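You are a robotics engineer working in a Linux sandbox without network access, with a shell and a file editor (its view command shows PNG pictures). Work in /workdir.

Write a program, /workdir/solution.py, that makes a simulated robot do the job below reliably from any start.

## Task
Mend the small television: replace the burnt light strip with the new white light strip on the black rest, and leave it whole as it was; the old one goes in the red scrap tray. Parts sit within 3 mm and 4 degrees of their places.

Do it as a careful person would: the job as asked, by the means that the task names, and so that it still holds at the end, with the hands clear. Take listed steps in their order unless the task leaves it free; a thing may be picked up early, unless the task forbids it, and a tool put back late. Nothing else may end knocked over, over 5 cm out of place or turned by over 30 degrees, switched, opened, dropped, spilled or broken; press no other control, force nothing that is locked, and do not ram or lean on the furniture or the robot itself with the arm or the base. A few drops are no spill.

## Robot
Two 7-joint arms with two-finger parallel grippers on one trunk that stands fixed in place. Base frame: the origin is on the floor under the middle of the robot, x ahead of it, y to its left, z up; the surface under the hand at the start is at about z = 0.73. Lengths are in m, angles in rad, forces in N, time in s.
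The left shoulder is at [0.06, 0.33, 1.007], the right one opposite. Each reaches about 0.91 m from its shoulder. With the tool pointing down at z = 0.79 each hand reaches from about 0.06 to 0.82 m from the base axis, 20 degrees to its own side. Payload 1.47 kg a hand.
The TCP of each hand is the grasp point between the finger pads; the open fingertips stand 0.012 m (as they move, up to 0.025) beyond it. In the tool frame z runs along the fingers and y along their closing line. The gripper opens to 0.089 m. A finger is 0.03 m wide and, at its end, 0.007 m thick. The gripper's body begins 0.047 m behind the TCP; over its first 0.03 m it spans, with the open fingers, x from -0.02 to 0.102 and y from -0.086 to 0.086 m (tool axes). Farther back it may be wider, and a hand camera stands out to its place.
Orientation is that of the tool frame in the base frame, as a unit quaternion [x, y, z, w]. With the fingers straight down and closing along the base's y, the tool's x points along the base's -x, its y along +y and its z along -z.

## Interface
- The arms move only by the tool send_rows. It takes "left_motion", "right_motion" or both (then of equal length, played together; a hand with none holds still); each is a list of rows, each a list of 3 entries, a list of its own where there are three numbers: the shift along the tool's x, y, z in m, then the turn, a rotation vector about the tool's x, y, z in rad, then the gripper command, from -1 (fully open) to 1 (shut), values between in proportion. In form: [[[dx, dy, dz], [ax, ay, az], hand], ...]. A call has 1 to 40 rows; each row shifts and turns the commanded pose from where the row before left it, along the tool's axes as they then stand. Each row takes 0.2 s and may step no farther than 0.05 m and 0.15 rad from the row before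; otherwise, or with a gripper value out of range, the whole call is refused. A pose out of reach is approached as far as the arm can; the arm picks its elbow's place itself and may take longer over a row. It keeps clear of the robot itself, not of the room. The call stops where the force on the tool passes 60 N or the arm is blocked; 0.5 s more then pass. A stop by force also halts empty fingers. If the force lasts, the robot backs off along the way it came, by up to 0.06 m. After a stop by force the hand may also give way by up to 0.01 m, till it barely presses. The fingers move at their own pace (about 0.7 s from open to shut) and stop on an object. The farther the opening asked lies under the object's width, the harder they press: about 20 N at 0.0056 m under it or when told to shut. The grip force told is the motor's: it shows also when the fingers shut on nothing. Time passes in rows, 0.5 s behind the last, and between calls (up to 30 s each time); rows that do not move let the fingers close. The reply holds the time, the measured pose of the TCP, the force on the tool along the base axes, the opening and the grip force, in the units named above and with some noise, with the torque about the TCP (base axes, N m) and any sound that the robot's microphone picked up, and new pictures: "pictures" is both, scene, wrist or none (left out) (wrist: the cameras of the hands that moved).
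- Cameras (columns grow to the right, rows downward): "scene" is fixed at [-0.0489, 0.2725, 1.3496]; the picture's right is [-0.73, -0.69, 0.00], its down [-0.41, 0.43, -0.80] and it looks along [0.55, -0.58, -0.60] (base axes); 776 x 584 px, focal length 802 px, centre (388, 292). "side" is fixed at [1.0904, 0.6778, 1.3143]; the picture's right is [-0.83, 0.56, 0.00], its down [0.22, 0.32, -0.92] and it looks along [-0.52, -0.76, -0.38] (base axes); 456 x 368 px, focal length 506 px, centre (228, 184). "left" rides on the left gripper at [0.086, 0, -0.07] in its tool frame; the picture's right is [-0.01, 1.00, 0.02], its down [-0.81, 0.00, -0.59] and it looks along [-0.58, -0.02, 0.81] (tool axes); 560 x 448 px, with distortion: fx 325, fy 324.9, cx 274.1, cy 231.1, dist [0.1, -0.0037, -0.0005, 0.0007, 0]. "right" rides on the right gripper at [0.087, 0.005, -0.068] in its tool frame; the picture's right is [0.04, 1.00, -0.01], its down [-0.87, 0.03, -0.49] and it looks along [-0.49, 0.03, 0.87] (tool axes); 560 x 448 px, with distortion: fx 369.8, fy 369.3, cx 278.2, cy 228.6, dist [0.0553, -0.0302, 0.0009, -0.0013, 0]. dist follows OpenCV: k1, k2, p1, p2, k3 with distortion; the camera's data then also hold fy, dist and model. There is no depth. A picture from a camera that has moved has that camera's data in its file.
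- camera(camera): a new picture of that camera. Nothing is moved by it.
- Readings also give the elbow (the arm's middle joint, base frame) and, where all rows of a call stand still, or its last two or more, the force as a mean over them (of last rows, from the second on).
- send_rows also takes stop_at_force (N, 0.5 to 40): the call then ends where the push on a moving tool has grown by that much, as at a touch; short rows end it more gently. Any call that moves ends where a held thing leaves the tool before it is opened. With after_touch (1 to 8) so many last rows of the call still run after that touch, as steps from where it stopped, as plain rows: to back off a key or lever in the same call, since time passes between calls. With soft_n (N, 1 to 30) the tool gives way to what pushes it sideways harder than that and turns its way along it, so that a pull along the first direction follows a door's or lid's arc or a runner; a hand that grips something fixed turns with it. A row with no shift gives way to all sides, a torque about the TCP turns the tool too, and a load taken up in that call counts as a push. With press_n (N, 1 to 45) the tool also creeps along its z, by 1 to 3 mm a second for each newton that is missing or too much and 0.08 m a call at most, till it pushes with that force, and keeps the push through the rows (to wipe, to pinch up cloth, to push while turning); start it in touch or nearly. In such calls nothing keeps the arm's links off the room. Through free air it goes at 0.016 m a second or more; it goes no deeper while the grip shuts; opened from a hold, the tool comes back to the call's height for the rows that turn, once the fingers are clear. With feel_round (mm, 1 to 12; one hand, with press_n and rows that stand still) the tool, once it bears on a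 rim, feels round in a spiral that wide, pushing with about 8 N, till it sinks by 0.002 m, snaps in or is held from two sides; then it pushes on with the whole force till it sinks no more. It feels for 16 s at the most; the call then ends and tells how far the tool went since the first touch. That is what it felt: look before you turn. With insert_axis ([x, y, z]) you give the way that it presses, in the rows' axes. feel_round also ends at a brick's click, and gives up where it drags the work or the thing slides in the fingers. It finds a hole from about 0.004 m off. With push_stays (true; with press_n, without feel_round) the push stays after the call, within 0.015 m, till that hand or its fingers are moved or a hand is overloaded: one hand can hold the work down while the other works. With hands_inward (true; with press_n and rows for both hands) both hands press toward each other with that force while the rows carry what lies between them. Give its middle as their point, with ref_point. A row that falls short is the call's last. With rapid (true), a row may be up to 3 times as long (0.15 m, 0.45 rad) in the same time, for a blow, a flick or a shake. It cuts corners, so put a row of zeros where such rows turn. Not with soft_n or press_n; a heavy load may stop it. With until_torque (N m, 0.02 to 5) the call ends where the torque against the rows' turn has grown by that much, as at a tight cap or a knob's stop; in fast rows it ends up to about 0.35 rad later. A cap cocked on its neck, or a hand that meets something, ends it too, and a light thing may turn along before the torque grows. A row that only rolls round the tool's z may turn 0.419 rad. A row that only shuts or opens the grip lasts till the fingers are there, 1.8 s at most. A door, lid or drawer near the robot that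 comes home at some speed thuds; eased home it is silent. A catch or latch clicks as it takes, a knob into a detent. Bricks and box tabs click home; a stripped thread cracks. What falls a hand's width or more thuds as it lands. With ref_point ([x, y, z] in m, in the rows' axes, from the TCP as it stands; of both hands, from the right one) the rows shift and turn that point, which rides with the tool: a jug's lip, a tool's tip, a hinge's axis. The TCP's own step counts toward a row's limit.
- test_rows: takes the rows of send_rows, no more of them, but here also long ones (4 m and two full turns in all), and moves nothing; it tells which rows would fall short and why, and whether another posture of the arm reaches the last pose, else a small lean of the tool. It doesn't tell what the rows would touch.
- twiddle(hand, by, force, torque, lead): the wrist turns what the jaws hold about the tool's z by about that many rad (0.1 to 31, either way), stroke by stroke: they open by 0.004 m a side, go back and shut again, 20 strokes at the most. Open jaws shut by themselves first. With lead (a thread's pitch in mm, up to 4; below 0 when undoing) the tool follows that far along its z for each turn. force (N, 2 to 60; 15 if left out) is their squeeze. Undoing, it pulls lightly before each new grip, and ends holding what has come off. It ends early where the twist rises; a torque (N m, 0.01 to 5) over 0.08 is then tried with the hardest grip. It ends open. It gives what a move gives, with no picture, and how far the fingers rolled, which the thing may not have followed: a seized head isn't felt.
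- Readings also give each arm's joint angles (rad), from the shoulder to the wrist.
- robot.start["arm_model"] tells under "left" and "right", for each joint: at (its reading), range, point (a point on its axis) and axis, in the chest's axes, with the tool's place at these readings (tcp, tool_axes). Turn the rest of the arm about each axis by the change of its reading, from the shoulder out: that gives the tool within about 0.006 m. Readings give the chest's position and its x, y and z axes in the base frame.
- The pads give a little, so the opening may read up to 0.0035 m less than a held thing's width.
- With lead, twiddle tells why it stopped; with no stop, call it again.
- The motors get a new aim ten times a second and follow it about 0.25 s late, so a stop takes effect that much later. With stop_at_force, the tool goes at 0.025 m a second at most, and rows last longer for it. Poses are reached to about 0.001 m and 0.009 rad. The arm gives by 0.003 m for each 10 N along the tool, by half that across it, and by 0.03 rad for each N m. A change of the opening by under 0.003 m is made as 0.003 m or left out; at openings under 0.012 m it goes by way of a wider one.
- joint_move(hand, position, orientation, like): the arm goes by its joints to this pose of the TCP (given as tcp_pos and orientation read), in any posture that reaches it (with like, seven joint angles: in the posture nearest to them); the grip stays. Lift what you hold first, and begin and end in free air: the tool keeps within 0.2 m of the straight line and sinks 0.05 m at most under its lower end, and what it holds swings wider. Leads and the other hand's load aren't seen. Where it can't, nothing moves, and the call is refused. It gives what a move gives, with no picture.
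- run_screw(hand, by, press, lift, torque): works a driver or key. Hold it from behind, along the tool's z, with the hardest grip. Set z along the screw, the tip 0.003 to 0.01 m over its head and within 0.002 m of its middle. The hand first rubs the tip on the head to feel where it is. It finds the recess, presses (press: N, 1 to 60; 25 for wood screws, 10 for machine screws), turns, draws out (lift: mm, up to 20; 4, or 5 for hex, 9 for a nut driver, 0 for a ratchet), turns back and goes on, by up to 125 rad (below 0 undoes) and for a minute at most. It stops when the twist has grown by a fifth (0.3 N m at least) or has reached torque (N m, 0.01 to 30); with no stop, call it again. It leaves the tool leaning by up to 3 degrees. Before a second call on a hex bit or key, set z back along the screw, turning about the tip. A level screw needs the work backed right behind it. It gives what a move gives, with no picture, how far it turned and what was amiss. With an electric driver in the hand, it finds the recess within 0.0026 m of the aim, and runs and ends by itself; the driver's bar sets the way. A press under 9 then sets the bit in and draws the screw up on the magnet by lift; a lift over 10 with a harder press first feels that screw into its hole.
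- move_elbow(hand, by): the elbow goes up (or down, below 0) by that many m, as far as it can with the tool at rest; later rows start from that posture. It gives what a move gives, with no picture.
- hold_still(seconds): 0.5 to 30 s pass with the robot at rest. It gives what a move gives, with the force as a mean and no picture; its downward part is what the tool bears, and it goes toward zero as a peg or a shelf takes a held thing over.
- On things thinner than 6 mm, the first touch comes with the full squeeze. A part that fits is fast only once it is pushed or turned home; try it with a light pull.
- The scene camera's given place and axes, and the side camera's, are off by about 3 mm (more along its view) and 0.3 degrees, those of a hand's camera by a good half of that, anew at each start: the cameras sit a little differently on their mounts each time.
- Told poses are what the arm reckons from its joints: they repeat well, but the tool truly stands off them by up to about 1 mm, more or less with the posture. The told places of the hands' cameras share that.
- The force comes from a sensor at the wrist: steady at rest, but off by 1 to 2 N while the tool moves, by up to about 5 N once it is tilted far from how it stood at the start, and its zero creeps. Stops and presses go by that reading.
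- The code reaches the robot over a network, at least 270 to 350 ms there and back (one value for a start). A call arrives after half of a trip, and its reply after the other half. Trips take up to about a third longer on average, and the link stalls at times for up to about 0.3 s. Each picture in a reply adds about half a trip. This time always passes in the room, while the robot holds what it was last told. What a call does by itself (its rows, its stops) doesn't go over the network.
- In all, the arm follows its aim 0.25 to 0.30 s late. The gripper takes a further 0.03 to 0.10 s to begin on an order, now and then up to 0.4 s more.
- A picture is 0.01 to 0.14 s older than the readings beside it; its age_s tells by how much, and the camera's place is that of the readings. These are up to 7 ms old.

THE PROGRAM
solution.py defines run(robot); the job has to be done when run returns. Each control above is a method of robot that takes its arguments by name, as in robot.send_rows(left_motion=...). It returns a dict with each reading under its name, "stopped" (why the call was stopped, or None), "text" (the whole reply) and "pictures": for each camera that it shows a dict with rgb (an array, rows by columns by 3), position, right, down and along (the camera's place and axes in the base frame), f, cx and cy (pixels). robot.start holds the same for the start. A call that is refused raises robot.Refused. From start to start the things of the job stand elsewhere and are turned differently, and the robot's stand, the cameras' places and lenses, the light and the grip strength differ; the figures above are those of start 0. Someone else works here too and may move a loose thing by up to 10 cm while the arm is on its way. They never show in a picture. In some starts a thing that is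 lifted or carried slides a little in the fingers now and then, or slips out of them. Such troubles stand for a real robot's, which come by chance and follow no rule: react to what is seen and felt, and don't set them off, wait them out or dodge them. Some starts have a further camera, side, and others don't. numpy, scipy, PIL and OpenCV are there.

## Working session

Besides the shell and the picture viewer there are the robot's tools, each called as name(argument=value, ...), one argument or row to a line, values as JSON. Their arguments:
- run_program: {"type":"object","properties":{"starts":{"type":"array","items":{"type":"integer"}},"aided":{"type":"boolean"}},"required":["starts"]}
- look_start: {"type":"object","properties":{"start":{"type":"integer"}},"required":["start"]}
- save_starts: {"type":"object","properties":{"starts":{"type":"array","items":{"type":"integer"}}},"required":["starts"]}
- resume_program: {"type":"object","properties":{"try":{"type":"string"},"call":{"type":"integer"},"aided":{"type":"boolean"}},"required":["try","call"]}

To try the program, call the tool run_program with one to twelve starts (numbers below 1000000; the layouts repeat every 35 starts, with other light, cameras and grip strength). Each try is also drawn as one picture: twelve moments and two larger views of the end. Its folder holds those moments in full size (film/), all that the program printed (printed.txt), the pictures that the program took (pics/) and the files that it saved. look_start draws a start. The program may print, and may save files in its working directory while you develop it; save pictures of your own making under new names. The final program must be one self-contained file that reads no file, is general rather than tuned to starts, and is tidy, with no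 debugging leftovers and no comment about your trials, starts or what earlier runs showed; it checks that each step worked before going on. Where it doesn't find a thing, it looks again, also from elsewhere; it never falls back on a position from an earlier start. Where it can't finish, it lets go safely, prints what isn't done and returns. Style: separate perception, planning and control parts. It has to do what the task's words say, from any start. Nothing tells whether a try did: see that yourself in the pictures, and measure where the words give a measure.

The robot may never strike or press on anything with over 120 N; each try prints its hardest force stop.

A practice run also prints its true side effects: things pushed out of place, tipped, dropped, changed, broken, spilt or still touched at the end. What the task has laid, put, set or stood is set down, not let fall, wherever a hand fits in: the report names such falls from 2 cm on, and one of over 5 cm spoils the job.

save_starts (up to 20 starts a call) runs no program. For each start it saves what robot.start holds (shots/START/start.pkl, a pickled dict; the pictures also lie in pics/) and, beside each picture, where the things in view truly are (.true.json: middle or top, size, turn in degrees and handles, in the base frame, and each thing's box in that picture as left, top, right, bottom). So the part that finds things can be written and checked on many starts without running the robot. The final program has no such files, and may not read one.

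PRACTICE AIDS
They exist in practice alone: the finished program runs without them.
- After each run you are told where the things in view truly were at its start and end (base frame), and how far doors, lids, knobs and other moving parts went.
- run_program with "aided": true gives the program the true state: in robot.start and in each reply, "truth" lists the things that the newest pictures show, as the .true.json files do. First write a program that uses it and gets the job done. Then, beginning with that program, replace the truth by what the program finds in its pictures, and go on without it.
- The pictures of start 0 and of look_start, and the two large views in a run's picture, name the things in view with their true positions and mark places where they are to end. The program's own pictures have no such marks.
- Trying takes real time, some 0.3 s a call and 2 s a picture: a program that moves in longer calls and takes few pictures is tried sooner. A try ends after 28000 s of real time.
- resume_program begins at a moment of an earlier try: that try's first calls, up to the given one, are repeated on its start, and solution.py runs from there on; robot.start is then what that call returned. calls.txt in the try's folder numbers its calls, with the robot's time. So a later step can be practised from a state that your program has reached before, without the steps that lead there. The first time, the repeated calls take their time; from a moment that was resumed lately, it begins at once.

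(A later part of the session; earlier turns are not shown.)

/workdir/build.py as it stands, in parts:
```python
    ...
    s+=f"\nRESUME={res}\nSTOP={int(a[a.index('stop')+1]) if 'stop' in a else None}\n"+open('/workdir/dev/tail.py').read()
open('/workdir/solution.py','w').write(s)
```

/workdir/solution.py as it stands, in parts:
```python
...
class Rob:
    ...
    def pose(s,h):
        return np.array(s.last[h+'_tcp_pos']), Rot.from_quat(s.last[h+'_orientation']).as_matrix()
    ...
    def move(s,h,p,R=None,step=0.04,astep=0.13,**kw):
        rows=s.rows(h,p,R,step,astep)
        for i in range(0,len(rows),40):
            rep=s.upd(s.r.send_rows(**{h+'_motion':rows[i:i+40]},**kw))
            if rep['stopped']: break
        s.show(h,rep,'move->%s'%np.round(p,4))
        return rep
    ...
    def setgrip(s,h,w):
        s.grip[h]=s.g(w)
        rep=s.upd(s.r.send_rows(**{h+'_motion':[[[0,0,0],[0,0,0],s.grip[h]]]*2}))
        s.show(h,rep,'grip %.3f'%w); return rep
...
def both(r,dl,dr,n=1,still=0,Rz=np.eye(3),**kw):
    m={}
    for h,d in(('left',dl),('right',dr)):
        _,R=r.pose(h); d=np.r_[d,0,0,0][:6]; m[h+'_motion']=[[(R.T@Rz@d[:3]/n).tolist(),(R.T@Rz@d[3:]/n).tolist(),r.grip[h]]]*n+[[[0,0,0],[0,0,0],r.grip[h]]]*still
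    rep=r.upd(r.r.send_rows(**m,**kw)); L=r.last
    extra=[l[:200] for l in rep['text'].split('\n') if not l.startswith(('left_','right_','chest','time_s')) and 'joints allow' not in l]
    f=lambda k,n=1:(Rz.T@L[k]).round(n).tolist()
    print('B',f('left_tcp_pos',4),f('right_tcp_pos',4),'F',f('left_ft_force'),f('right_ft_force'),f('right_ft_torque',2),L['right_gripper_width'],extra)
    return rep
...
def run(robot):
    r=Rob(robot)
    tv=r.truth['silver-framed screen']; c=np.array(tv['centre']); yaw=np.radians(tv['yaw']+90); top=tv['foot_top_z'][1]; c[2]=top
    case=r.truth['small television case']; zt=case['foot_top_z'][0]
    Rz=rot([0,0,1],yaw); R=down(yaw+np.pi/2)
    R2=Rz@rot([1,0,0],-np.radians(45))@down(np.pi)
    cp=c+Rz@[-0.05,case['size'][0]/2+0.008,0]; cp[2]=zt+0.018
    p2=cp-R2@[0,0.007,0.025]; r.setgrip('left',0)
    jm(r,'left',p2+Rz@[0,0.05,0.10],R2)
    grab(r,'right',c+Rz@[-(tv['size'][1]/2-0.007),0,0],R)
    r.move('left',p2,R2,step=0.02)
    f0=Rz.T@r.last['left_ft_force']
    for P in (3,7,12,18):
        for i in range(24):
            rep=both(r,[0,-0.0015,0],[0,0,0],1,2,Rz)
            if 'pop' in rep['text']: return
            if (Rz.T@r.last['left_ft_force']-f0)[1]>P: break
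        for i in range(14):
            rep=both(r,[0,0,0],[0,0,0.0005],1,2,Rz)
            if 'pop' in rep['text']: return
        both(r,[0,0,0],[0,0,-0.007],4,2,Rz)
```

```bash
cd /workdir && cut -c1-200 runs/016_start0/printed.txt | head -30; ls runs/016_start0/film; for r in 003 004 005 006; do echo == $r; grep -c . runs/${r}_start0/printed.txt; grep -n "pop" runs/${r}_start0/printed.txt | cut -c1-200; done; cut -c1-170 runs/006_start0/printed.txt | tail -32
```

```text
grip 0.000 left t 1.7 p [0.39, 0.028, 1.0662] F [0.0, 0.0, 0.0] T [0.01, -0.01, 0.0] w 0.0 14.6 []
jm->[0.5744 0.0703 0.8597] left t 4.9 p [0.5746, 0.0704, 0.8598] F [-0.3, 1.0, -0.7] T [-0.17, -0.03, 0.06] w 0.0 14.7 []
    like [ 0.21  0.54  0.    1.75  0.89  1.13 -0.59] got [0.22, 0.543, -0.019, 1.745, 0.901, 1.141, -0.59]
grip 0.035 right t 6.6 p [0.432, -0.3892, 1.0187] F [0.0, 0.1, 0.2] T [-0.02, -0.01, 0.0] w 0.0348 0.1 []
jm->[ 0.4919 -0.1231  0.87  ] right t 9.3 p [0.4923, -0.1227, 0.8698] F [0.0, 0.0, 0.2] T [0.0, -0.02, 0.01] w 0.0348 0.0 []
    like [ 0.45  0.15  0.    2.15 -0.    0.84  2.3 ] got [0.429, 0.157, 0.017, 2.147, -0.003, 0.843, 2.295]
move->[ 0.4919 -0.1231  0.818 ] right t 10.6 p [0.4918, -0.1232, 0.8184] F [-0.1, 0.1, 0.1] T [0.0, -0.02, 0.01] w 0.0348 0.0 []
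move->[ 0.4919 -0.1231  0.8   ] right t 14.3 p [0.4922, -0.1235, 0.8068] F [0.0, 0.3, 0.4] T [-0.04, 0.02, 0.01] w 0.0348 0.1 ["stopped in row 14 (right hand): the force on the tool changed by as much
move->[ 0.4922 -0.1235  0.8083] right t 15.4 p [0.4921, -0.1234, 0.8081] F [0.0, -0.2, 0.3] T [0.03, 0.0, 0.01] w 0.0348 0.1 []
grip 0.000 right t 16.9 p [0.4919, -0.1234, 0.8081] F [-0.9, 0.0, 0.3] T [-0.16, 0.02, -0.32] w 0.0136 19.7 []
move->[0.5607 0.0223 0.7597] left t 19.0 p [0.5609, 0.0216, 0.7598] F [-0.2, 1.3, -0.7] T [-0.21, -0.01, 0.07] w 0.0 15.2 []
B [0.5322, 0.1748, 0.7598] [0.5069, 0.0169, 0.8081] F [-0.5, 1.0, -0.7] [-1.3, -0.9, 1.0] [0.17, 0.08, -0.2] 0.0136 []
B [0.5323, 0.1725, 0.76] [0.5069, 0.0169, 0.8081] F [-0.3, 1.0, -0.6] [-0.8, -0.4, 0.5] [-0.06, 0.09, -0.31] 0.0136 []
B [0.5326, 0.1711, 0.76] [0.507, 0.0169, 0.8081] F [-0.2, 1.1, -0.4] [-0.6, 0.2, 1.5] [-0.77, 0.19, -0.39] 0.0136 []
B [0.533, 0.1698, 0.7601] [0.507, 0.0169, 0.8081] F [-0.4, 1.1, -0.5] [-1.1, -1.6, 1.6] [-0.17, 0.02, -0.39] 0.0136 []
B [0.533, 0.1676, 0.7599] [0.507, 0.0169, 0.8082] F [-0.2, 1.4, -0.9] [-0.1, 0.3, -0.1] [0.21, 0.02, -0.12] 0.0136 []
B [0.5324, 0.1668, 0.76] [0.507, 0.0168, 0.8082] F [-0.3, 1.3, -0.7] [-0.7, -0.4, 1.8] [-0.75, 0.13, -0.37] 0.0136 []
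B [0.5328, 0.1653, 0.76] [0.507, 0.0168, 0.8082] F [-0.3, 1.4, -1.3] [-0.3, -1.0, -0.1] [0.78, -0.11, -0.09] 0.0136 []
B [0.5331, 0.1648, 0.7597] [0.507, 0.0167, 0.8082] F [-0.3, 4.0, -1.6] [0.1, -0.4, 0.3] [0.21, 0.03, -0.08] 0.0136 []
B [0.533, 0.1647, 0.7595] [0.507, 0.0165, 0.8082] F [-0.6, 5.2, -1.0] [-0.3, -2.4, 0.2] [0.78, -0.11, -0.08] 0.0136 []
B [0.533, 0.1646, 0.7595] [0.5072, 0.0162, 0.8081] F [-0.6, 5.0, -0.8] [-0.0, -3.1, -0.1] [0.73, -0.08, -0.05] 0.0136 []
B [0.5327, 0.1641, 0.7595] [0.5068, 0.0159, 0.8081] F [-0.9, 4.6, -0.7] [2.0, -1.7, 0.2] [0.22, -0.04, -0.05] 0.0136 []
B [0.5326, 0.164, 0.7598] [0.5065, 0.0158, 0.808] F [-1.0, 4.5, -0.8] [1.8, -2.2, 0.2] [0.18, -0.05, -0.05] 0.0136 []
B [0.5326, 0.1638, 0.7598] [0.5062, 0.0157, 0.8081] F [-1.1, 4.3, -0.7] [1.5, -3.8, 0.1] [-0.26, -0.0, -0.38] 0.0136 []
B [0.5325, 0.1637, 0.7598] [0.5061, 0.0157, 0.8081] F [-1.1, 4.2, -0.8] [0.9, -3.9, 0.1] [-0.29, -0.04, -0.38] 0.0136 []
B [0.5325, 0.1634, 0.7598] [0.5061, 0.0154, 0.8082] F [-1.9, 4.2, -0.1] [0.4, -3.0, -2.7] [0.66, -0.11, -0.13] 0.0136 []
B [0.5327, 0.1636, 0.7597] [0.5062, 0.0154, 0.8082] F [-1.9, 4.4, -0.5] [-0.2, -3.0, -3.1] [0.16, 0.0, -0.07] 0.0136 []
B [0.5328, 0.1637, 0.76] [0.5063, 0.0156, 0.8087] F [-1.5, 4.5, -0.3] [0.5, -4.4, -3.6] [-0.0, 0.01, -0.25] 0.0136 []
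B [0.5328, 0.1638, 0.76] [0.5063, 0.0157, 0.8087] F [-1.4, 4.5, -0.5] [0.6, -4.3, -3.6] [-0.09, 0.04, -0.33] 0.0136 []
B [0.533, 0.1634, 0.7601] [0.5065, 0.0154, 0.8091] F [-1.7, 4.5, 0.4] [2.0, -2.5, -5.5] [-0.23, 0.11, -0.27] 0.0136 []
00_0s.png
01_7s.png
02_14s.png
03_21s.png
04_26s.png
05_32s.png
06_44s.png
07_50s.png
08_55s.png
09_61s.png
10_67s.png
11_69s.png
== 003
20
== 004
62
== 005
32
== 006
42
29:BOTH [0.5409, -0.0765, 0.7786] [0.4942, -0.1416, 0.8106] F [-8.5, 13.7, 4.0] [7.5, -11.4, -3.2] 0.0136 ['heard: pop']
move->[ 0.5256 -0.0703  0.7828] left t 22.9 p [0.5245, -0.0703, 0.7832] F [-0.4, 10.7, 4.2] T [-1.22, 0.24, -0.69] w 0.0889 0.1 []
BOTH [0.5254, -0.0707, 0.7828] [0.4907, -0.1377, 0.808] F [-1.3, 11.8, 3.5] [-2.0, -8.8, 1.2] 0.0136 []
BOTH [0.5265, -0.0713, 0.7824] [0.4908, -0.1378, 0.808] F [-2.4, 12.0, 3.0] [-1.8, -9.0, 0.9] 0.0136 []
BOTH [0.5271, -0.0712, 0.7822] [0.4909, -0.1378, 0.808] F [-2.3, 12.0, 3.1] [-1.6, -8.9, 1.2] 0.0136 []
BOTH [0.5284, -0.0719, 0.7812] [0.491, -0.1378, 0.808] F [-2.8, 12.3, 2.0] [-1.3, -9.0, 1.2] 0.0136 []
BOTH [0.5305, -0.0719, 0.7811] [0.4912, -0.138, 0.8079] F [-2.9, 12.3, 1.7] [-0.4, -9.2, 0.6] 0.0136 []
BOTH [0.531, -0.0723, 0.7807] [0.4913, -0.138, 0.8079] F [-3.6, 12.9, 1.9] [-0.3, -9.2, 0.6] 0.0136 []
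BOTH [0.5325, -0.0724, 0.7802] [0.4917, -0.1382, 0.8078] F [-3.5, 13.4, 1.9] [0.9, -9.1, 0.1] 0.0136 []
BOTH [0.5341, -0.0729, 0.7805] [0.4922, -0.1384, 0.8076] F [-4.8, 13.0, 0.8] [1.9, -9.0, 0.1] 0.0136 []
BOTH [0.5349, -0.0732, 0.7803] [0.4925, -0.1385, 0.8076] F [-4.9, 14.0, 1.3] [2.9, -9.1, 0.1] 0.0136 []
BOTH [0.5358, -0.0734, 0.7798] [0.4926, -0.1389, 0.8077] F [-5.7, 14.0, 0.8] [3.6, -9.3, 0.0] 0.0136 []
BOTH [0.5374, -0.0738, 0.7796] [0.493, -0.1393, 0.8077] F [-5.6, 13.3, 0.4] [4.3, -9.6, 0.0] 0.0136 []
BOTH [0.5383, -0.0739, 0.7793] [0.4936, -0.1393, 0.8079] F [-6.2, 13.5, 0.5] [5.1, -10.2, 0.0] 0.0136 []
BOTH [0.5395, -0.0747, 0.779] [0.4941, -0.1401, 0.8079] F [-7.5, 13.7, 1.3] [5.0, -10.8, 0.1] 0.0136 []
BOTH [0.5401, -0.075, 0.7791] [0.4946, -0.1404, 0.8079] F [-8.3, 14.3, 0.6] [7.2, -10.5, 0.3] 0.0136 []
BOTH [0.5401, -0.0753, 0.7791] [0.4945, -0.1407, 0.8079] F [-8.9, 14.3, 2.0] [9.2, -10.7, -0.1] 0.0136 []
BOTH [0.5404, -0.0761, 0.7788] [0.4945, -0.1411, 0.8075] F [-9.7, 13.2, 2.2] [10.5, -10.0, -2.7] 0.0136 []
BOTH [0.5405, -0.0762, 0.7786] [0.4946, -0.1412, 0.8075] F [-10.5, 14.6, 3.9] [10.1, -10.3, -3.9] 0.0136 []
BOTH [0.5409, -0.0765, 0.7786] [0.4942, -0.1416, 0.8106] F [-8.5, 13.7, 4.0] [7.5, -11.4, -3.2] 0.0136 ['heard: pop']
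BOTH [0.5411, -0.0767, 0.7787] [0.4942, -0.1417, 0.8111] F [-9.6, 14.8, 4.8] [8.7, -10.9, -4.9] 0.0136 []
BOTH [0.5413, -0.0768, 0.7786] [0.4938, -0.1413, 0.8122] F [-10.9, 14.1, 6.5] [9.2, -10.6, -5.5] 0.0136 []
BOTH [0.5414, -0.0768, 0.7785] [0.4938, -0.1413, 0.8127] F [-10.8, 14.5, 7.0] [8.1, -11.4, -5.9] 0.0136 []
BOTH [0.5414, -0.077, 0.7776] [0.4941, -0.1419, 0.8135] F [-11.7, 15.7, 8.2] [9.8, -10.4, -6.3] 0.0136 []
BOTH [0.5416, -0.077, 0.7778] [0.4942, -0.1416, 0.8141] F [-11.3, 15.4, 8.3] [8.2, -10.9, -6.2] 0.0136 []
BOTH [0.5419, -0.0775, 0.7773] [0.4946, -0.142, 0.8162] F [-11.2, 15.0, 8.6] [9.9, -10.2, -6.6] 0.0136 []
BOTH [0.5419, -0.0774, 0.777] [0.4945, -0.1419, 0.8168] F [-11.3, 13.8, 8.5] [10.4, -10.2, -7.2] 0.0136 []
BOTH [0.542, -0.0778, 0.7757] [0.4938, -0.141, 0.819] F [-11.4, 14.2, 7.4] [7.2, -10.4, -3.9] 0.0136 []
BOTH [0.5421, -0.0778, 0.7758] [0.4935, -0.1409, 0.8195] F [-11.2, 14.2, 7.5] [7.9, -10.0, -4.9] 0.0136 []
BOTH [0.5447, -0.0786, 0.7737] [0.4915, -0.1405, 0.8205] F [-7.3, 11.8, 4.4] [2.7, -10.6, -3.1] 0.0136 []
BOTH [0.5447, -0.0786, 0.7737] [0.4916, -0.1405, 0.8204] F [-7.5, 11.7, 4.5] [2.6, -10.5, -3.3] 0.0136 []
BOTH [0.5448, -0.0786, 0.7738] [0.4916, -0.1404, 0.8206] F [-8.8, 12.6, 6.4] [3.8, -10.1, -5.2] 0.0136 []
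{'name': 'silver-framed screen', 'centre': [0.566, -0.153, 0.786], 'size': [0.263, 0.166, 0.029], 'yaw': -108.0, 'tilt': 2, 'foot_top_z': [0.767, 0.804]} {'name': 'small 
```

View /workdir/runs/016_start0/film.png

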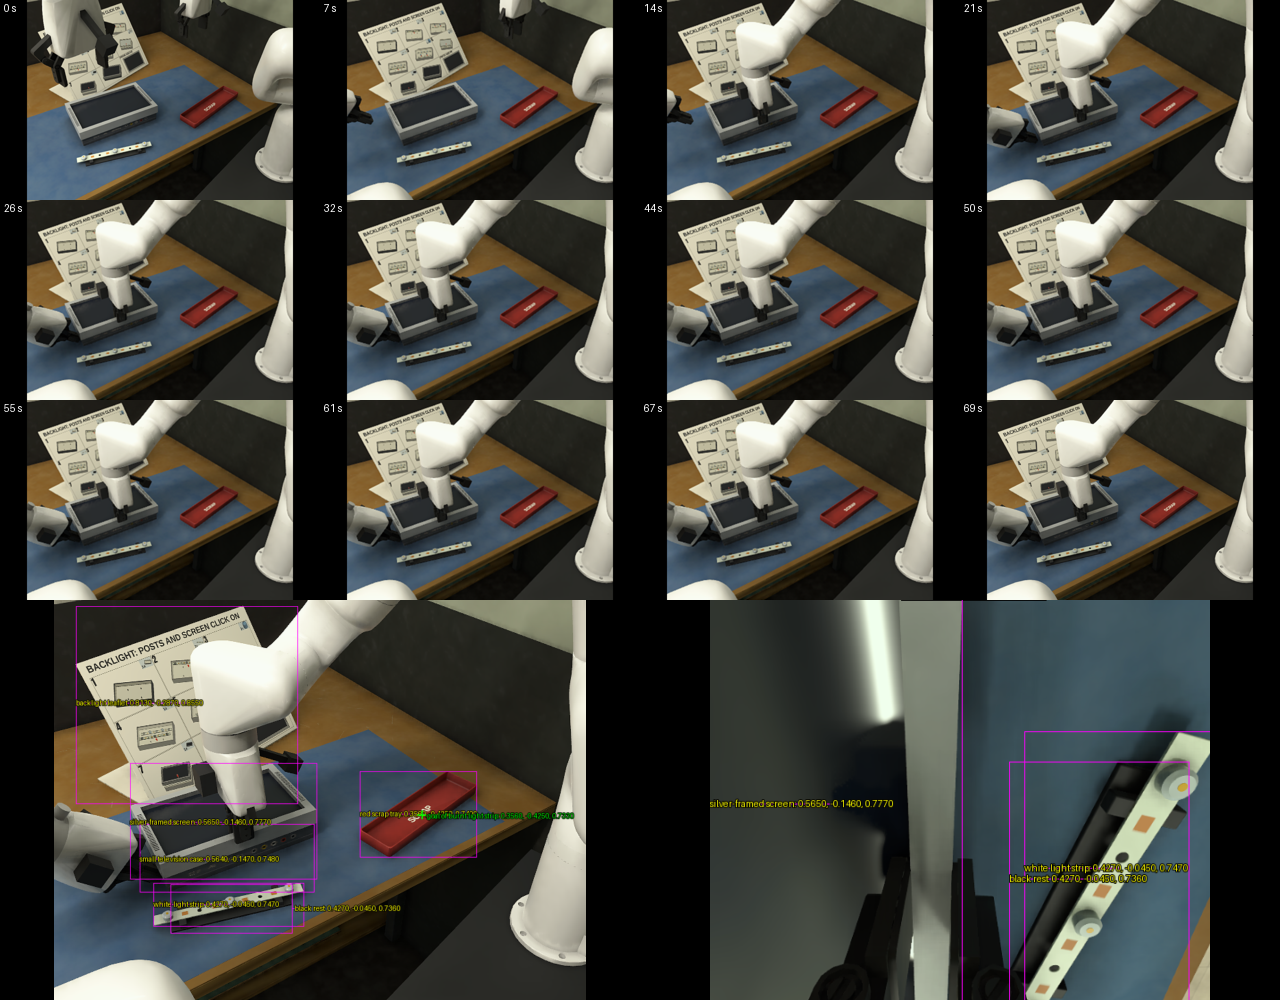

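```bash
cd /workdir && python - <<'E'
s=open('runs/016_start0/solution.py').read()
s=s.replace("    print('B',","    if 0: print('B',")
i=s.index("    for P in (3,7,12,18):")
s=s[:i]+'''    F=lambda h:(Rz.T@r.last[h+'_ft_force']-(f0 if h=='left' else 0)).round(1)
    pos=lambda h:(Rz.T@r.last[h+'_tcp_pos']).round(4)
    for P in (5,1.5,3,0,4,6):
        n=0
        while P and n<24:
            rep=both(r,[0,-0.0015,0] if n<5 else [0,-0.0007,0],[0,0,0],1,2,Rz); n+=1
            if F('left')[1]>P: break
        up=0; log=[]
        for i in range(10):
            d=0.002 if i==0 else 0.0007
            rep=both(r,[0,0,0],[0,0,d],1,2,Rz); up+=d
            log.append((F('left')[1],F('right')[2]))
            if 'pop' in rep['text']: break
        print('P',P,'pop' in rep['text'],up,pos('left'),pos('right'),np.array(log).tolist())
        popped='pop' in rep['text']
        both(r,[0,0.009 if P else 0,0],[0,0,-up],4,2,Rz)
        if popped:
            dn=0; log=[]
            for i in range(8):
                rep=both(r,[0,0,0],[0,0,-0.001],1,2,Rz); dn+=0.001; log.append(F('right')[2])
                if 'heard' in rep['text']: break
            print('  press',rep.get('heard'),np.array(log).tolist())
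            both(r,[0,0,0],[0,0,dn],2,2,Rz)
'''
open('solution.py','w').write(s)
E
```

```text
(no output)
```

run_program(
  starts=[0,35],
  aided=true,
)

```text
start 0: the program ran to its end; ended at 204 s after 130 calls; force stops 0; side effects: bl screen is still touched; picture: runs/017_start0/film.png
truly, at the start (base frame, m): small television case middle [0.565, -0.144, 0.748], turned -106.0 degrees; white light strip middle [0.427, -0.045, 0.747], turned -119.0 degrees; silver-framed screen middle [0.565, -0.144, 0.776], turned -106.0 degrees; scrap top [0.356, -0.425, 0.733], turned -92.0 degrees; red scrap tray middle [0.356, -0.425, 0.74], turned -92.0 degrees; black rest middle [0.427, -0.045, 0.736], turned -119.0 degrees; backlight leaflet middle [0.813, -0.287, 0.855], turned -84.0 degrees
truly, at the end (base frame, m): small television case middle [0.564, -0.146, 0.748], turned -106.0 degrees; white light strip middle [0.427, -0.045, 0.747], turned -119.0 degrees; silver-framed screen middle [0.564, -0.145, 0.777], turned -106.0 degrees; scrap top [0.356, -0.425, 0.733], turned -92.0 degrees; black rest middle [0.427, -0.045, 0.736], turned -119.0 degrees; red scrap tray middle [0.356, -0.425, 0.74], turned -92.0 degrees; backlight leaflet middle [0.813, -0.287, 0.855], turned -84.0 degrees
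 [-0.17, -0.03, 0.06] w 0.0 14.7 []
    like [ 0.21  0.54  0.    1.75  0.89  1.13 -0.59] got [0.22, 0.543, -0.019, 1.745, 0.901, 1.141, -0.59]
grip 0.035 right t 6.6 p [0.432, -0.3892, 1.0187] F [0.0, 0.1, 0.2] T [-0.02, -0.01, 0.0] w 0.0348 0.1 []
jm->[ 0.4919 -0.1231  0.87  ] right t 9.3 p [0.4923, -0.1227, 0.8698] F [0.0, 0.0, 0.2] T [0.0, -0.02, 0.01] w 0.0348 0.0 []
    like [ 0.45  0.15  0.    2.15 -0.    0.84  2.3 ] got [0.429, 0.157, 0.017, 2.147, -0.003, 0.843, 2.295]
move->[ 0.4919 -0.1231  0.818 ] right t 10.6 p [0.4918, -0.1232, 0.8184] F [-0.1, 0.1, 0.1] T [0.0, -0.02, 0.01] w 0.0348 0.0 []
move->[ 0.4919 -0.1231  0.8   ] right t 14.3 p [0.4922, -0.1235, 0.8068] F [0.0, 0.3, 0.4] T [-0.04, 0.02, 0.01] w 0.0348 0.1 ["stopped in row 14 (right hand): the force on the tool changed by as much as was asked; the commanded pose now lies on the row's line, as far along as the tool got"]
move->[ 0.4922 -0.1235  0.8083] right t 15.4 p [0.4921, -0.1234, 0.8081] F [0.0, -0.2, 0.3] T [0.03, 0.0, 0.01] w 0.0348 0.1 []
grip 0.000 right t 16.9 p [0.4919, -0.1234, 0.8081] F [-0.9, 0.0, 0.3] T [-0.16, 0.02, -0.32] w 0.0136 19.7 []
move->[0.5607 0.0223 0.7597] left t 19.0 p [0.5609, 0.0216, 0.7598] F [-0.2, 1.3, -0.7] T [-0.21, -0.01, 0.07] w 0.0 15.2 []
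P 5 True 0.007600000000000001 [0.5327 0.1622 0.7599] [0.5055 0.0162 0.8142] [[4.4, -5.2], [4.3, -6.9], [4.0, -6.4], [3.3, -5.7], [3.0, -8.6], [3.1, -8.7], [3.3, -9.1], [3.0, -10.2], [3.0, -2.2]]
  press None [3.9, 4.8, 5.6, 6.8, 8.9, 10.5, 11.3, 13.4]
P 1.5 False 0.0083 [0.5327 0.1647 0.7593] [0.506  0.0167 0.8153] [[2.7, -2.8], [2.6, -2.6], [2.7, -2.8], [2.7, -2.8], [2.8, -3.0], [2.7, -3.0], [2.8, -2.6], [2.8, -2.8], [2.8, -2.8], [2.7, -2.7]]
P 3 False 0.0083 [0.5325 0.1644 0.7601] [0.506  0.0165 0.8153] [[3.3, -1.6], [3.2, -1.9], [3.3, -3.2], [3.2, -3.1], [3.2, -3.4], [3.1, -2.5], [3.1, -2.5], [2.9, -2.9], [2.9, -3.1], [3.0, -3.0]]
P 0 False 0.0083 [0.5328 0.1709 0.7597] [0.5062 0.0165 0.8157] [[-0.3, -1.4], [-0.1, -1.4], [-0.3, -2.0], [-0.2, -2.9], [-0.3, -3.0], [-0.3, -2.9], [-0.3, -2.5], [-0.2, -2.7], [-0.2, -2.7], [-0.1, -2.8]]
P 4 False 0.0083 [0.5331 0.1633 0.7601] [0.5067 0.0163 0.8148] [[5.6, 0.6], [5.6, -0.7], [5.2, -1.8], [5.2, -2.7], [5.1, -2.6], [4.6, -2.3], [4.4, -2.4], [4.6, -2.6], [4.5, -2.8], [4.4, -2.5]]
P 6 False 0.0083 [0.5331 0.1618 0.7593] [0.5061 0.0153 0.8136] [[6.7, 1.4], [5.9, -1.1], [6.1, -1.6], [6.1, -2.6], [5.8, -2.8], [5.7, -2.7], [5.4, -3.0], [4.6, -3.1], [4.9, -2.7], [4.6, -3.2]]

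start 35: the program ran to its end; ended at 187 s after 119 calls; force stops 0; side effects: bl screen is still touched; picture: runs/017_start35/film.png
truly, at the start (base frame, m): small television case middle [0.565, -0.144, 0.748], turned -106.0 degrees; white light strip middle [0.427, -0.045, 0.747], turned -119.0 degrees; silver-framed screen middle [0.565, -0.144, 0.776], turned -106.0 degrees; scrap top [0.356, -0.425, 0.733], turned -92.0 degrees; black rest middle [0.427, -0.045, 0.736], turned -119.0 degrees; red scrap tray middle [0.356, -0.425, 0.74], turned -92.0 degrees
truly, at the end (base frame, m): small television case middle [0.564, -0.145, 0.748], turned -106.0 degrees; white light strip middle [0.427, -0.045, 0.747], turned -119.0 degrees; silver-framed screen middle [0.564, -0.145, 0.776], turned -106.0 degrees; scrap top [0.356, -0.425, 0.733], turned -92.0 degrees; black rest middle [0.427, -0.045, 0.736], turned -119.0 degrees; red scrap tray middle [0.356, -0.425, 0.74], turned -92.0 degrees; backlight leaflet middle [0.813, -0.287, 0.855], turned -84.0 degrees; red valve middle [0.803, 0.309, 0.77], turned -123.0 degrees; black metal valve middle [0.817, 0.366, 0.768], turned -63.0 degrees
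0.8597] left t 4.9 p [0.5746, 0.0703, 0.8595] F [0.2, -0.2, 0.6] T [0.04, 0.01, -0.04] w 0.0 21.7 []
    like [ 0.21  0.54  0.    1.75  0.89  1.13 -0.59] got [0.195, 0.539, 0.014, 1.752, 0.888, 1.124, -0.583]
grip 0.035 right t 6.5 p [0.4401, -0.4219, 1.0796] F [0.1, -0.1, -0.5] T [0.01, 0.01, 0.0] w 0.0347 0.0 []
jm->[ 0.4919 -0.1231  0.87  ] right t 9.7 p [0.4918, -0.1224, 0.8695] F [-0.3, 0.4, -0.4] T [-0.03, -0.03, 0.0] w 0.0347 0.0 []
    like [0.45 0.15 0.   2.15 0.   0.84 2.3 ] got [0.456, 0.155, -0.005, 2.15, -0.003, 0.836, 2.302]
move->[ 0.4919 -0.1231  0.818 ] right t 11.0 p [0.4916, -0.1237, 0.8189] F [0.1, -0.2, -0.2] T [0.04, 0.0, 0.01] w 0.0347 0.0 []
move->[ 0.4919 -0.1231  0.8   ] right t 14.5 p [0.4919, -0.1234, 0.8064] F [-0.2, -0.4, 0.2] T [0.05, -0.04, 0.01] w 0.0347 0.2 ["stopped in row 14 (right hand): the force on the tool changed by as much as was asked; the commanded pose now lies on the row's line, as far along as the tool got"]
move->[ 0.4919 -0.1234  0.8079] right t 15.7 p [0.4918, -0.1233, 0.8077] F [-0.4, 0.0, -0.2] T [0.02, -0.04, 0.01] w 0.0347 0.1 []
grip 0.000 right t 17.1 p [0.492, -0.1236, 0.8075] F [-0.7, 0.6, 0.9] T [-0.57, 0.27, -0.26] w 0.0136 26.2 []
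move->[0.5607 0.0223 0.7597] left t 19.2 p [0.5608, 0.022, 0.7596] F [0.1, 0.1, 0.3] T [0.0, -0.01, 0.0] w 0.0 22.3 []
P 5 False 0.0083 [0.5333 0.1635 0.7607] [0.5064 0.014  0.8112] [[4.6, -4.6], [4.3, -6.0], [4.0, -4.7], [4.1, -7.5], [3.9, -8.6], [4.0, -8.3], [3.9, -8.1], [3.6, -9.1], [3.5, -9.2], [3.3, -9.2]]
P 1.5 False 0.0083 [0.5328 0.1652 0.7601] [0.5064 0.0152 0.8125] [[2.8, -6.4], [2.6, -6.8], [2.8, -6.8], [3.1, -8.2], [2.9, -8.4], [2.8, -8.4], [2.8, -8.8], [2.6, -8.6], [2.6, -9.3], [2.0, -9.0]]
P 3 False 0.0083 [0.533  0.1656 0.7599] [0.5069 0.0158 0.8125] [[3.2, -2.2], [3.4, -5.0], [2.8, -6.2], [3.1, -6.7], [3.1, -8.2], [2.8, -7.8], [3.2, -8.7], [3.1, -8.8], [2.4, -8.8], [2.7, -8.7]]
P 0 False 0.0083 [0.5329 0.1735 0.7593] [0.5066 0.0166 0.8132] [[-0.0, -4.9], [0.1, -5.9], [0.1, -6.5], [-0.0, -6.3], [-0.2, -7.0], [0.2, -7.4], [-0.0, -7.1], [0.1, -7.9], [0.2, -6.9], [-0.1, -7.4]]
P 4 False 0.0083 [0.5327 0.1661 0.7602] [0.5067 0.0164 0.8126] [[2.3, -2.1], [2.5, -4.5], [2.8, -7.2], [2.8, -7.2], [2.7, -8.7], [2.8, -8.4], [2.8, -8.9], [2.1, -8.7], [2.3, -8.3], [2.7, -8.2]]
P 6 False 0.0083 [0.5323 0.1629 0.7605] [0.5057 0.0132 0.8091] [[5.3, -2.2], [5.2, -2.2], [5.1, -2.1], [4.4, -2.4], [4.5, -4.6], [4.3, -6.2], [4.3, -6.3], [4.4, -8.1], [4.2, -8.5], [4.4, -7.8]]
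```

```bash
cd /workdir && python - <<'E'
s=open('runs/017_start0/solution.py').read()
s=s.replace("p2=cp-R2@[0,0.007,0.025]; r.setgrip('left',0)","p2=cp-R2@[0,-0.0445,0.0125]")
s=s.replace("for P in (5,1.5,3,0,4,6):","for P in (2,4,7,12):")
i=s.index("        if popped:")
s=s[:i]+'''        if popped: break
    r.setgrip('right',0.035); r.move('right',r.pose('right')[0]+[0,0,0.04],R); r.setgrip('right',0)
    r.move('left',p2+Rz@[0,0.08,0.10],R2,step=0.02)
    for x in (-(tv['size'][1]/2-0.007),(tv['size'][1]/2-0.007),0):
        q=c+Rz@[x,0,0.025-(0.009 if x==0 else 0)]
        r.move('right',q+[0,0,0.03],R); r.move('right',q+[0,0,0.006],R); r.move('right',q+[0,0,-0.004],R,step=0.001,stop_at_force=3)
        log=[]
        for i in range(9):
            rep=both(r,[0,0,0],[0,0,-0.0015],1,2,Rz); log.append(F('right')[2])
            if 'heard' in rep['text']: break
        print('  press',x,rep.get('heard'),np.array(log).tolist(),pos('right'))
        r.move('right',q+[0,0,0.03],R)
        if 'heard' in rep['text']: break
'''
s+='''
import builtins
def print(*a):
    if str(a[0]).startswith(('P','  press')) or 'heard' in str(a): builtins.print(*a)
'''
open('solution.py','w').write(s)
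E
```

```text
(no output)
```

run_program(
  starts=[35,70,105,0],
  aided=true,
)

```text
start 35: the program ran to its end; ended at 234 s after 148 calls; force stops 0; side effects: the hand isn't clear of bl screen; picture: runs/018_start35/film.png
truly, at the start (base frame, m): small television case middle [0.565, -0.144, 0.748], turned -106.0 degrees; white light strip middle [0.427, -0.045, 0.747], turned -119.0 degrees; silver-framed screen middle [0.565, -0.144, 0.776], turned -106.0 degrees; scrap top [0.356, -0.425, 0.733], turned -92.0 degrees; black rest middle [0.427, -0.045, 0.736], turned -119.0 degrees; red scrap tray middle [0.356, -0.425, 0.74], turned -92.0 degrees
truly, at the end (base frame, m): small television case middle [0.564, -0.153, 0.748], turned -106.0 degrees; white light strip middle [0.427, -0.045, 0.747], turned -119.0 degrees; silver-framed screen middle [0.564, -0.153, 0.776], turned -106.0 degrees; scrap top [0.356, -0.425, 0.733], turned -92.0 degrees; black rest middle [0.427, -0.045, 0.736], turned -119.0 degrees; backlight leaflet middle [0.813, -0.287, 0.855], turned -84.0 degrees; red scrap tray middle [0.356, -0.425, 0.74], turned -92.0 degrees; red valve middle [0.803, 0.309, 0.77], turned -123.0 degrees; black metal valve middle [0.817, 0.366, 0.768], turned -63.0 degrees
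P 2 False 0.0083 [0.533  0.1219 0.7879] [0.5078 0.0163 0.8125] [[1.3, -3.9], [1.2, -7.2], [1.5, -7.8], [1.7, -7.8], [1.7, -9.2], [1.9, -9.1], [1.9, -8.2], [2.0, -8.4], [2.2, -9.5], [2.1, -9.1]]
P 4 False 0.0083 [0.5328 0.1196 0.7887] [0.5068 0.0148 0.8105] [[4.1, -2.9], [3.6, -7.2], [3.7, -6.5], [4.1, -7.9], [3.8, -8.5], [3.7, -8.2], [3.6, -8.7], [3.4, -9.7], [3.2, -9.5], [3.1, -9.5]]
P 7 False 0.0083 [0.5332 0.1172 0.7883] [0.5063 0.013  0.8095] [[6.2, -1.6], [6.2, -3.3], [5.6, -5.8], [5.6, -5.8], [5.3, -5.4], [5.3, -7.3], [5.5, -8.3], [5.4, -8.3], [5.5, -8.7], [5.0, -9.5]]
P 12 False 0.0083 [0.5349 0.1121 0.7878] [0.508  0.0095 0.8099] [[12.2, -1.1], [11.6, -2.1], [11.1, -2.8], [10.8, -4.0], [11.0, -2.2], [10.5, -6.5], [10.7, -6.2], [10.7, -7.6], [10.7, -6.9], [10.7, -8.5]]
  press -0.076 None [4.3, 6.3, 8.4, 12.3, 14.3, 18.4, 20.3, 23.4, 25.7] [0.5075 0.0175 0.8146]
  press 0.076 None [2.1, 5.5, 7.6, 10.5, 11.9, 15.4, 17.0, 19.4, 20.7] [0.6602 0.0178 0.8144]
  press 0 None [2.5, 6.2, 8.3, 12.0, 13.7, 17.4, 19.3, 22.8, 24.8] [0.5837 0.0176 0.8061]

start 70: the program ran to its end; ended at 226 s after 144 calls; force stops 0; side effects: the hand isn't clear of bl screen; picture: runs/018_start70/film.png
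truly, at the start (base frame, m): small television case middle [0.565, -0.144, 0.748], turned -106.0 degrees; white light strip middle [0.427, -0.045, 0.747], turned -119.0 degrees; silver-framed screen middle [0.565, -0.144, 0.776], turned -106.0 degrees; scrap top [0.356, -0.425, 0.733], turned -92.0 degrees; red scrap tray middle [0.356, -0.425, 0.74], turned -92.0 degrees; black rest middle [0.427, -0.045, 0.736], turned -119.0 degrees; backlight leaflet middle [0.813, -0.287, 0.855], turned -84.0 degrees
truly, at the end (base frame, m): small television case middle [0.564, -0.15, 0.748], turned -107.0 degrees; white light strip middle [0.427, -0.045, 0.747], turned -119.0 degrees; silver-framed screen middle [0.564, -0.15, 0.776], turned -107.0 degrees; scrap top [0.356, -0.425, 0.733], turned -92.0 degrees; black rest middle [0.427, -0.045, 0.736], turned -119.0 degrees; backlight leaflet middle [0.813, -0.287, 0.855], turned -84.0 degrees; red scrap tray middle [0.356, -0.425, 0.74], turned -92.0 degrees; black metal valve middle [0.817, 0.366, 0.768], turned -63.0 degrees
P 2 False 0.0083 [0.5329 0.1205 0.7874] [0.507  0.0166 0.8125] [[1.9, -3.9], [1.5, -6.2], [1.6, -7.3], [1.5, -7.4], [1.7, -8.9], [1.9, -8.9], [1.5, -9.3], [1.6, -9.4], [2.0, -9.5], [1.2, -8.8]]
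P 4 False 0.0083 [0.5335 0.1194 0.7879] [0.5066 0.0158 0.8111] [[4.3, -1.0], [4.4, -4.9], [3.8, -7.7], [4.0, -8.8], [3.8, -8.9], [3.5, -9.0], [3.5, -10.3], [3.7, -9.8], [3.5, -9.7], [3.2, -10.5]]
P 7 False 0.0083 [0.5329 0.1169 0.7877] [0.5063 0.0138 0.8088] [[7.3, -2.8], [7.0, -3.3], [6.6, -2.6], [6.2, -5.4], [6.1, -5.3], [5.7, -7.5], [5.7, -8.1], [5.0, -8.9], [6.0, -9.5], [5.7, -10.1]]
P 12 False 0.0083 [0.5342 0.1132 0.7874] [0.5066 0.0112 0.8083] [[11.3, 0.4], [11.1, -1.9], [10.7, -2.4], [10.6, -3.0], [10.0, -5.2], [9.7, -3.5], [9.5, -6.8], [9.3, -9.2], [8.8, -9.4], [8.7, -9.3]]
  press -0.076 None [2.4, 6.6, 8.6, 12.4, 14.4, 18.7, 20.5, 24.4, 26.5] [0.5078 0.0177 0.8144]
  press 0.076 None [1.7, 4.7, 6.4, 9.5, 11.3, 14.6, 16.2, 19.4, 20.9] [0.6592 0.0179 0.8145]
  press 0 None [2.2, 6.0, 7.6, 11.5, 13.5, 17.1, 18.9, 22.5, 24.2] [0.5831 0.018  0.8056]

start 105: the program ran to its end; ended at 98 s after 59 calls; force stops 0; side effects: none; picture: runs/018_start105/film.png
truly, at the start (base frame, m): small television case middle [0.565, -0.144, 0.748], turned -106.0 degrees; white light strip middle [0.427, -0.045, 0.747], turned -119.0 degrees; silver-framed screen middle [0.565, -0.144, 0.776], turned -106.0 degrees; scrap top [0.356, -0.425, 0.733], turned -92.0 degrees; red scrap tray middle [0.356, -0.425, 0.74], turned -92.0 degrees; black rest middle [0.427, -0.045, 0.736], turned -119.0 degrees
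truly, at the end (base frame, m): small television case middle [0.566, -0.145, 0.748], turned -106.0 degrees; white light strip middle [0.427, -0.045, 0.747], turned -119.0 degrees; silver-framed screen middle [0.566, -0.145, 0.776], turned -106.0 degrees; scrap top [0.356, -0.425, 0.733], turned -92.0 degrees; black rest middle [0.427, -0.045, 0.736], turned -119.0 degrees; backlight leaflet middle [0.813, -0.287, 0.855], turned -84.0 degrees; red scrap tray middle [0.356, -0.425, 0.74], turned -92.0 degrees; red valve middle [0.803, 0.309, 0.77], turned -123.0 degrees; black metal valve middle [0.817, 0.366, 0.768], turned -63.0 degrees
P 2 True 0.0027 [0.5332 0.1207 0.7871] [0.5075 0.0174 0.8101] [[2.4, -4.2], [2.3, -1.6]]
  press -0.076 None [3.9, 5.5, 6.6, 8.9, 12.7, 14.8, 17.9, 19.9, 23.7] [0.5064 0.018  0.8139]
  press 0.076 None [2.9, 4.3, 4.8, 6.4, 9.1, 10.7, 13.8, 15.1, 18.3] [0.6596 0.0177 0.814 ]
  press 0 snap [2.2, 6.0, 7.3, 10.7, 11.5] [0.5834 0.0176 0.8058]

start 0: the program ran to its end; ended at 75 s after 45 calls; force stops 0; side effects: none; picture: runs/018_start0/film.png
truly, at the start (base frame, m): small television case middle [0.565, -0.144, 0.748], turned -106.0 degrees; white light strip middle [0.427, -0.045, 0.747], turned -119.0 degrees; silver-framed screen middle [0.565, -0.144, 0.776], turned -106.0 degrees; scrap top [0.356, -0.425, 0.733], turned -92.0 degrees; red scrap tray middle [0.356, -0.425, 0.74], turned -92.0 degrees; black rest middle [0.427, -0.045, 0.736], turned -119.0 degrees; backlight leaflet middle [0.813, -0.287, 0.855], turned -84.0 degrees
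truly, at the end (base frame, m): small television case middle [0.565, -0.144, 0.748], turned -106.0 degrees; white light strip middle [0.427, -0.045, 0.747], turned -119.0 degrees; silver-framed screen middle [0.565, -0.144, 0.776], turned -106.0 degrees; scrap top [0.356, -0.425, 0.733], turned -92.0 degrees; backlight leaflet middle [0.813, -0.287, 0.855], turned -84.0 degrees; black rest middle [0.427, -0.045, 0.736], turned -119.0 degrees; red scrap tray middle [0.356, -0.425, 0.74], turned -92.0 degrees
P 2 True 0.0027 [0.5331 0.1197 0.7872] [0.5073 0.0166 0.8106] [[2.3, -4.7], [2.6, -2.2]]
  press -0.076 None [3.4, 4.7, 7.1, 10.0, 11.8, 13.5, 17.3, 19.7, 23.6] [0.5072 0.0183 0.8143]
  press 0.076 snap [2.5, 6.1] [0.6582 0.0176 0.8145]
```

```bash
cd /workdir && python - <<'E'
s=open('runs/018_start0/solution.py').read()
i=s.index("    for P in (2,4,7,12):"); j=s.index("import builtins")
s=s[:i]+'''    for P in (0,12):
        if P:
            both(r,[0,-0.02,0],[0,0,0],20,0,Rz,stop_at_force=P)
            both(r,[0,0,-0.004],[0,0,0],4,2,Rz)
        up=0; log=[]
        for i in range(22 if P else 8):
            d=0.002 if i==0 else 0.001 if P else 0.0007
            rep=both(r,[0,0,0],[0,0,d],1,2,Rz); up+=d
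            log.append((F('left')[1],F('left')[2],F('right')[2],round(1000*pos('right')[2]-800,1)))
            if 'pop' in rep['text']: break
        print('P',P,'pop' in rep['text'],up,pos('left'),pos('right'),np.array(log).tolist())
        if 'pop' in rep['text']: return
        both(r,[0,0.009 if P else 0,0],[0,0,-up],4,2,Rz)
'''+s[j:]
open('solution.py','w').write(s)
E
cut -c1-170 runs/005_start0/printed.txt | tail -14; ls pics
```

```text
BOTH z 0.8071 0.8086 F [-0.2, -0.6, -2.2] [0.2, 0.4, -5.0] sum -7.2 0.0136 0.0136 20.1 []
BOTH z 0.8075 0.8087 F [-0.4, -0.5, -4.9] [0.3, 0.4, -3.5] sum -8.4 0.0136 0.0136 19.9 []
BOTH z 0.8079 0.8091 F [-0.2, -0.3, -4.9] [0.3, 0.5, -3.9] sum -8.8 0.0136 0.0136 20.2 []
BOTH z 0.809 0.8106 F [-0.6, -0.2, -7.3] [0.5, 0.2, -8.0] sum -15.3 0.0136 0.0136 19.9 []
BOTH z 0.8092 0.8107 F [-0.7, -0.2, -7.7] [0.4, 0.1, -7.9] sum -15.6 0.0136 0.0136 20.1 []
BOTH z 0.8095 0.8113 F [-0.6, 0.0, -7.6] [0.6, -0.6, -8.0] sum -15.6 0.0136 0.0136 19.8 []
BOTH z 0.8109 0.8119 F [-0.7, -0.3, -8.2] [0.4, 0.2, -7.7] sum -15.9 0.0136 0.0136 19.6 []
BOTH z 0.811 0.8122 F [-0.7, -0.3, -8.0] [0.2, 0.0, -7.9] sum -15.9 0.0136 0.0136 19.7 []
BOTH z 0.8118 0.8135 F [-0.6, -0.4, -8.1] [0.3, 0.4, -7.6] sum -15.7 0.0136 0.0136 19.5 []
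BOTH z 0.8121 0.8136 F [-0.6, -0.2, -7.9] [0.6, 0.4, -8.0] sum -15.9 0.0136 0.0136 20.0 []
BOTH z 0.8127 0.8142 F [-0.7, 0.5, -7.7] [0.3, -0.5, -7.9] sum -15.6 0.0136 0.0136 20.1 []
BOTH z 0.813 0.8146 F [-0.9, -0.3, -7.8] [0.4, 0.3, -7.8] sum -15.6 0.0136 0.0136 20.2 []
BOTH z 0.8188 0.8198 F [-0.7, -0.1, -8.2] [0.5, 0.2, -7.7] sum -15.9 0.0136 0.0136 20.1 []
{'name': 'silver-framed screen', 'centre': [0.564, -0.144, 0.787], 'size': [0.263, 0.166, 0.029], 'yaw': -106.0, 'tilt': 0, 'foot_top_z': [0.773, 0.802]} {'name': 'small 
a.png
b.png
m.png
m0.png
m1.png
m2.png
```

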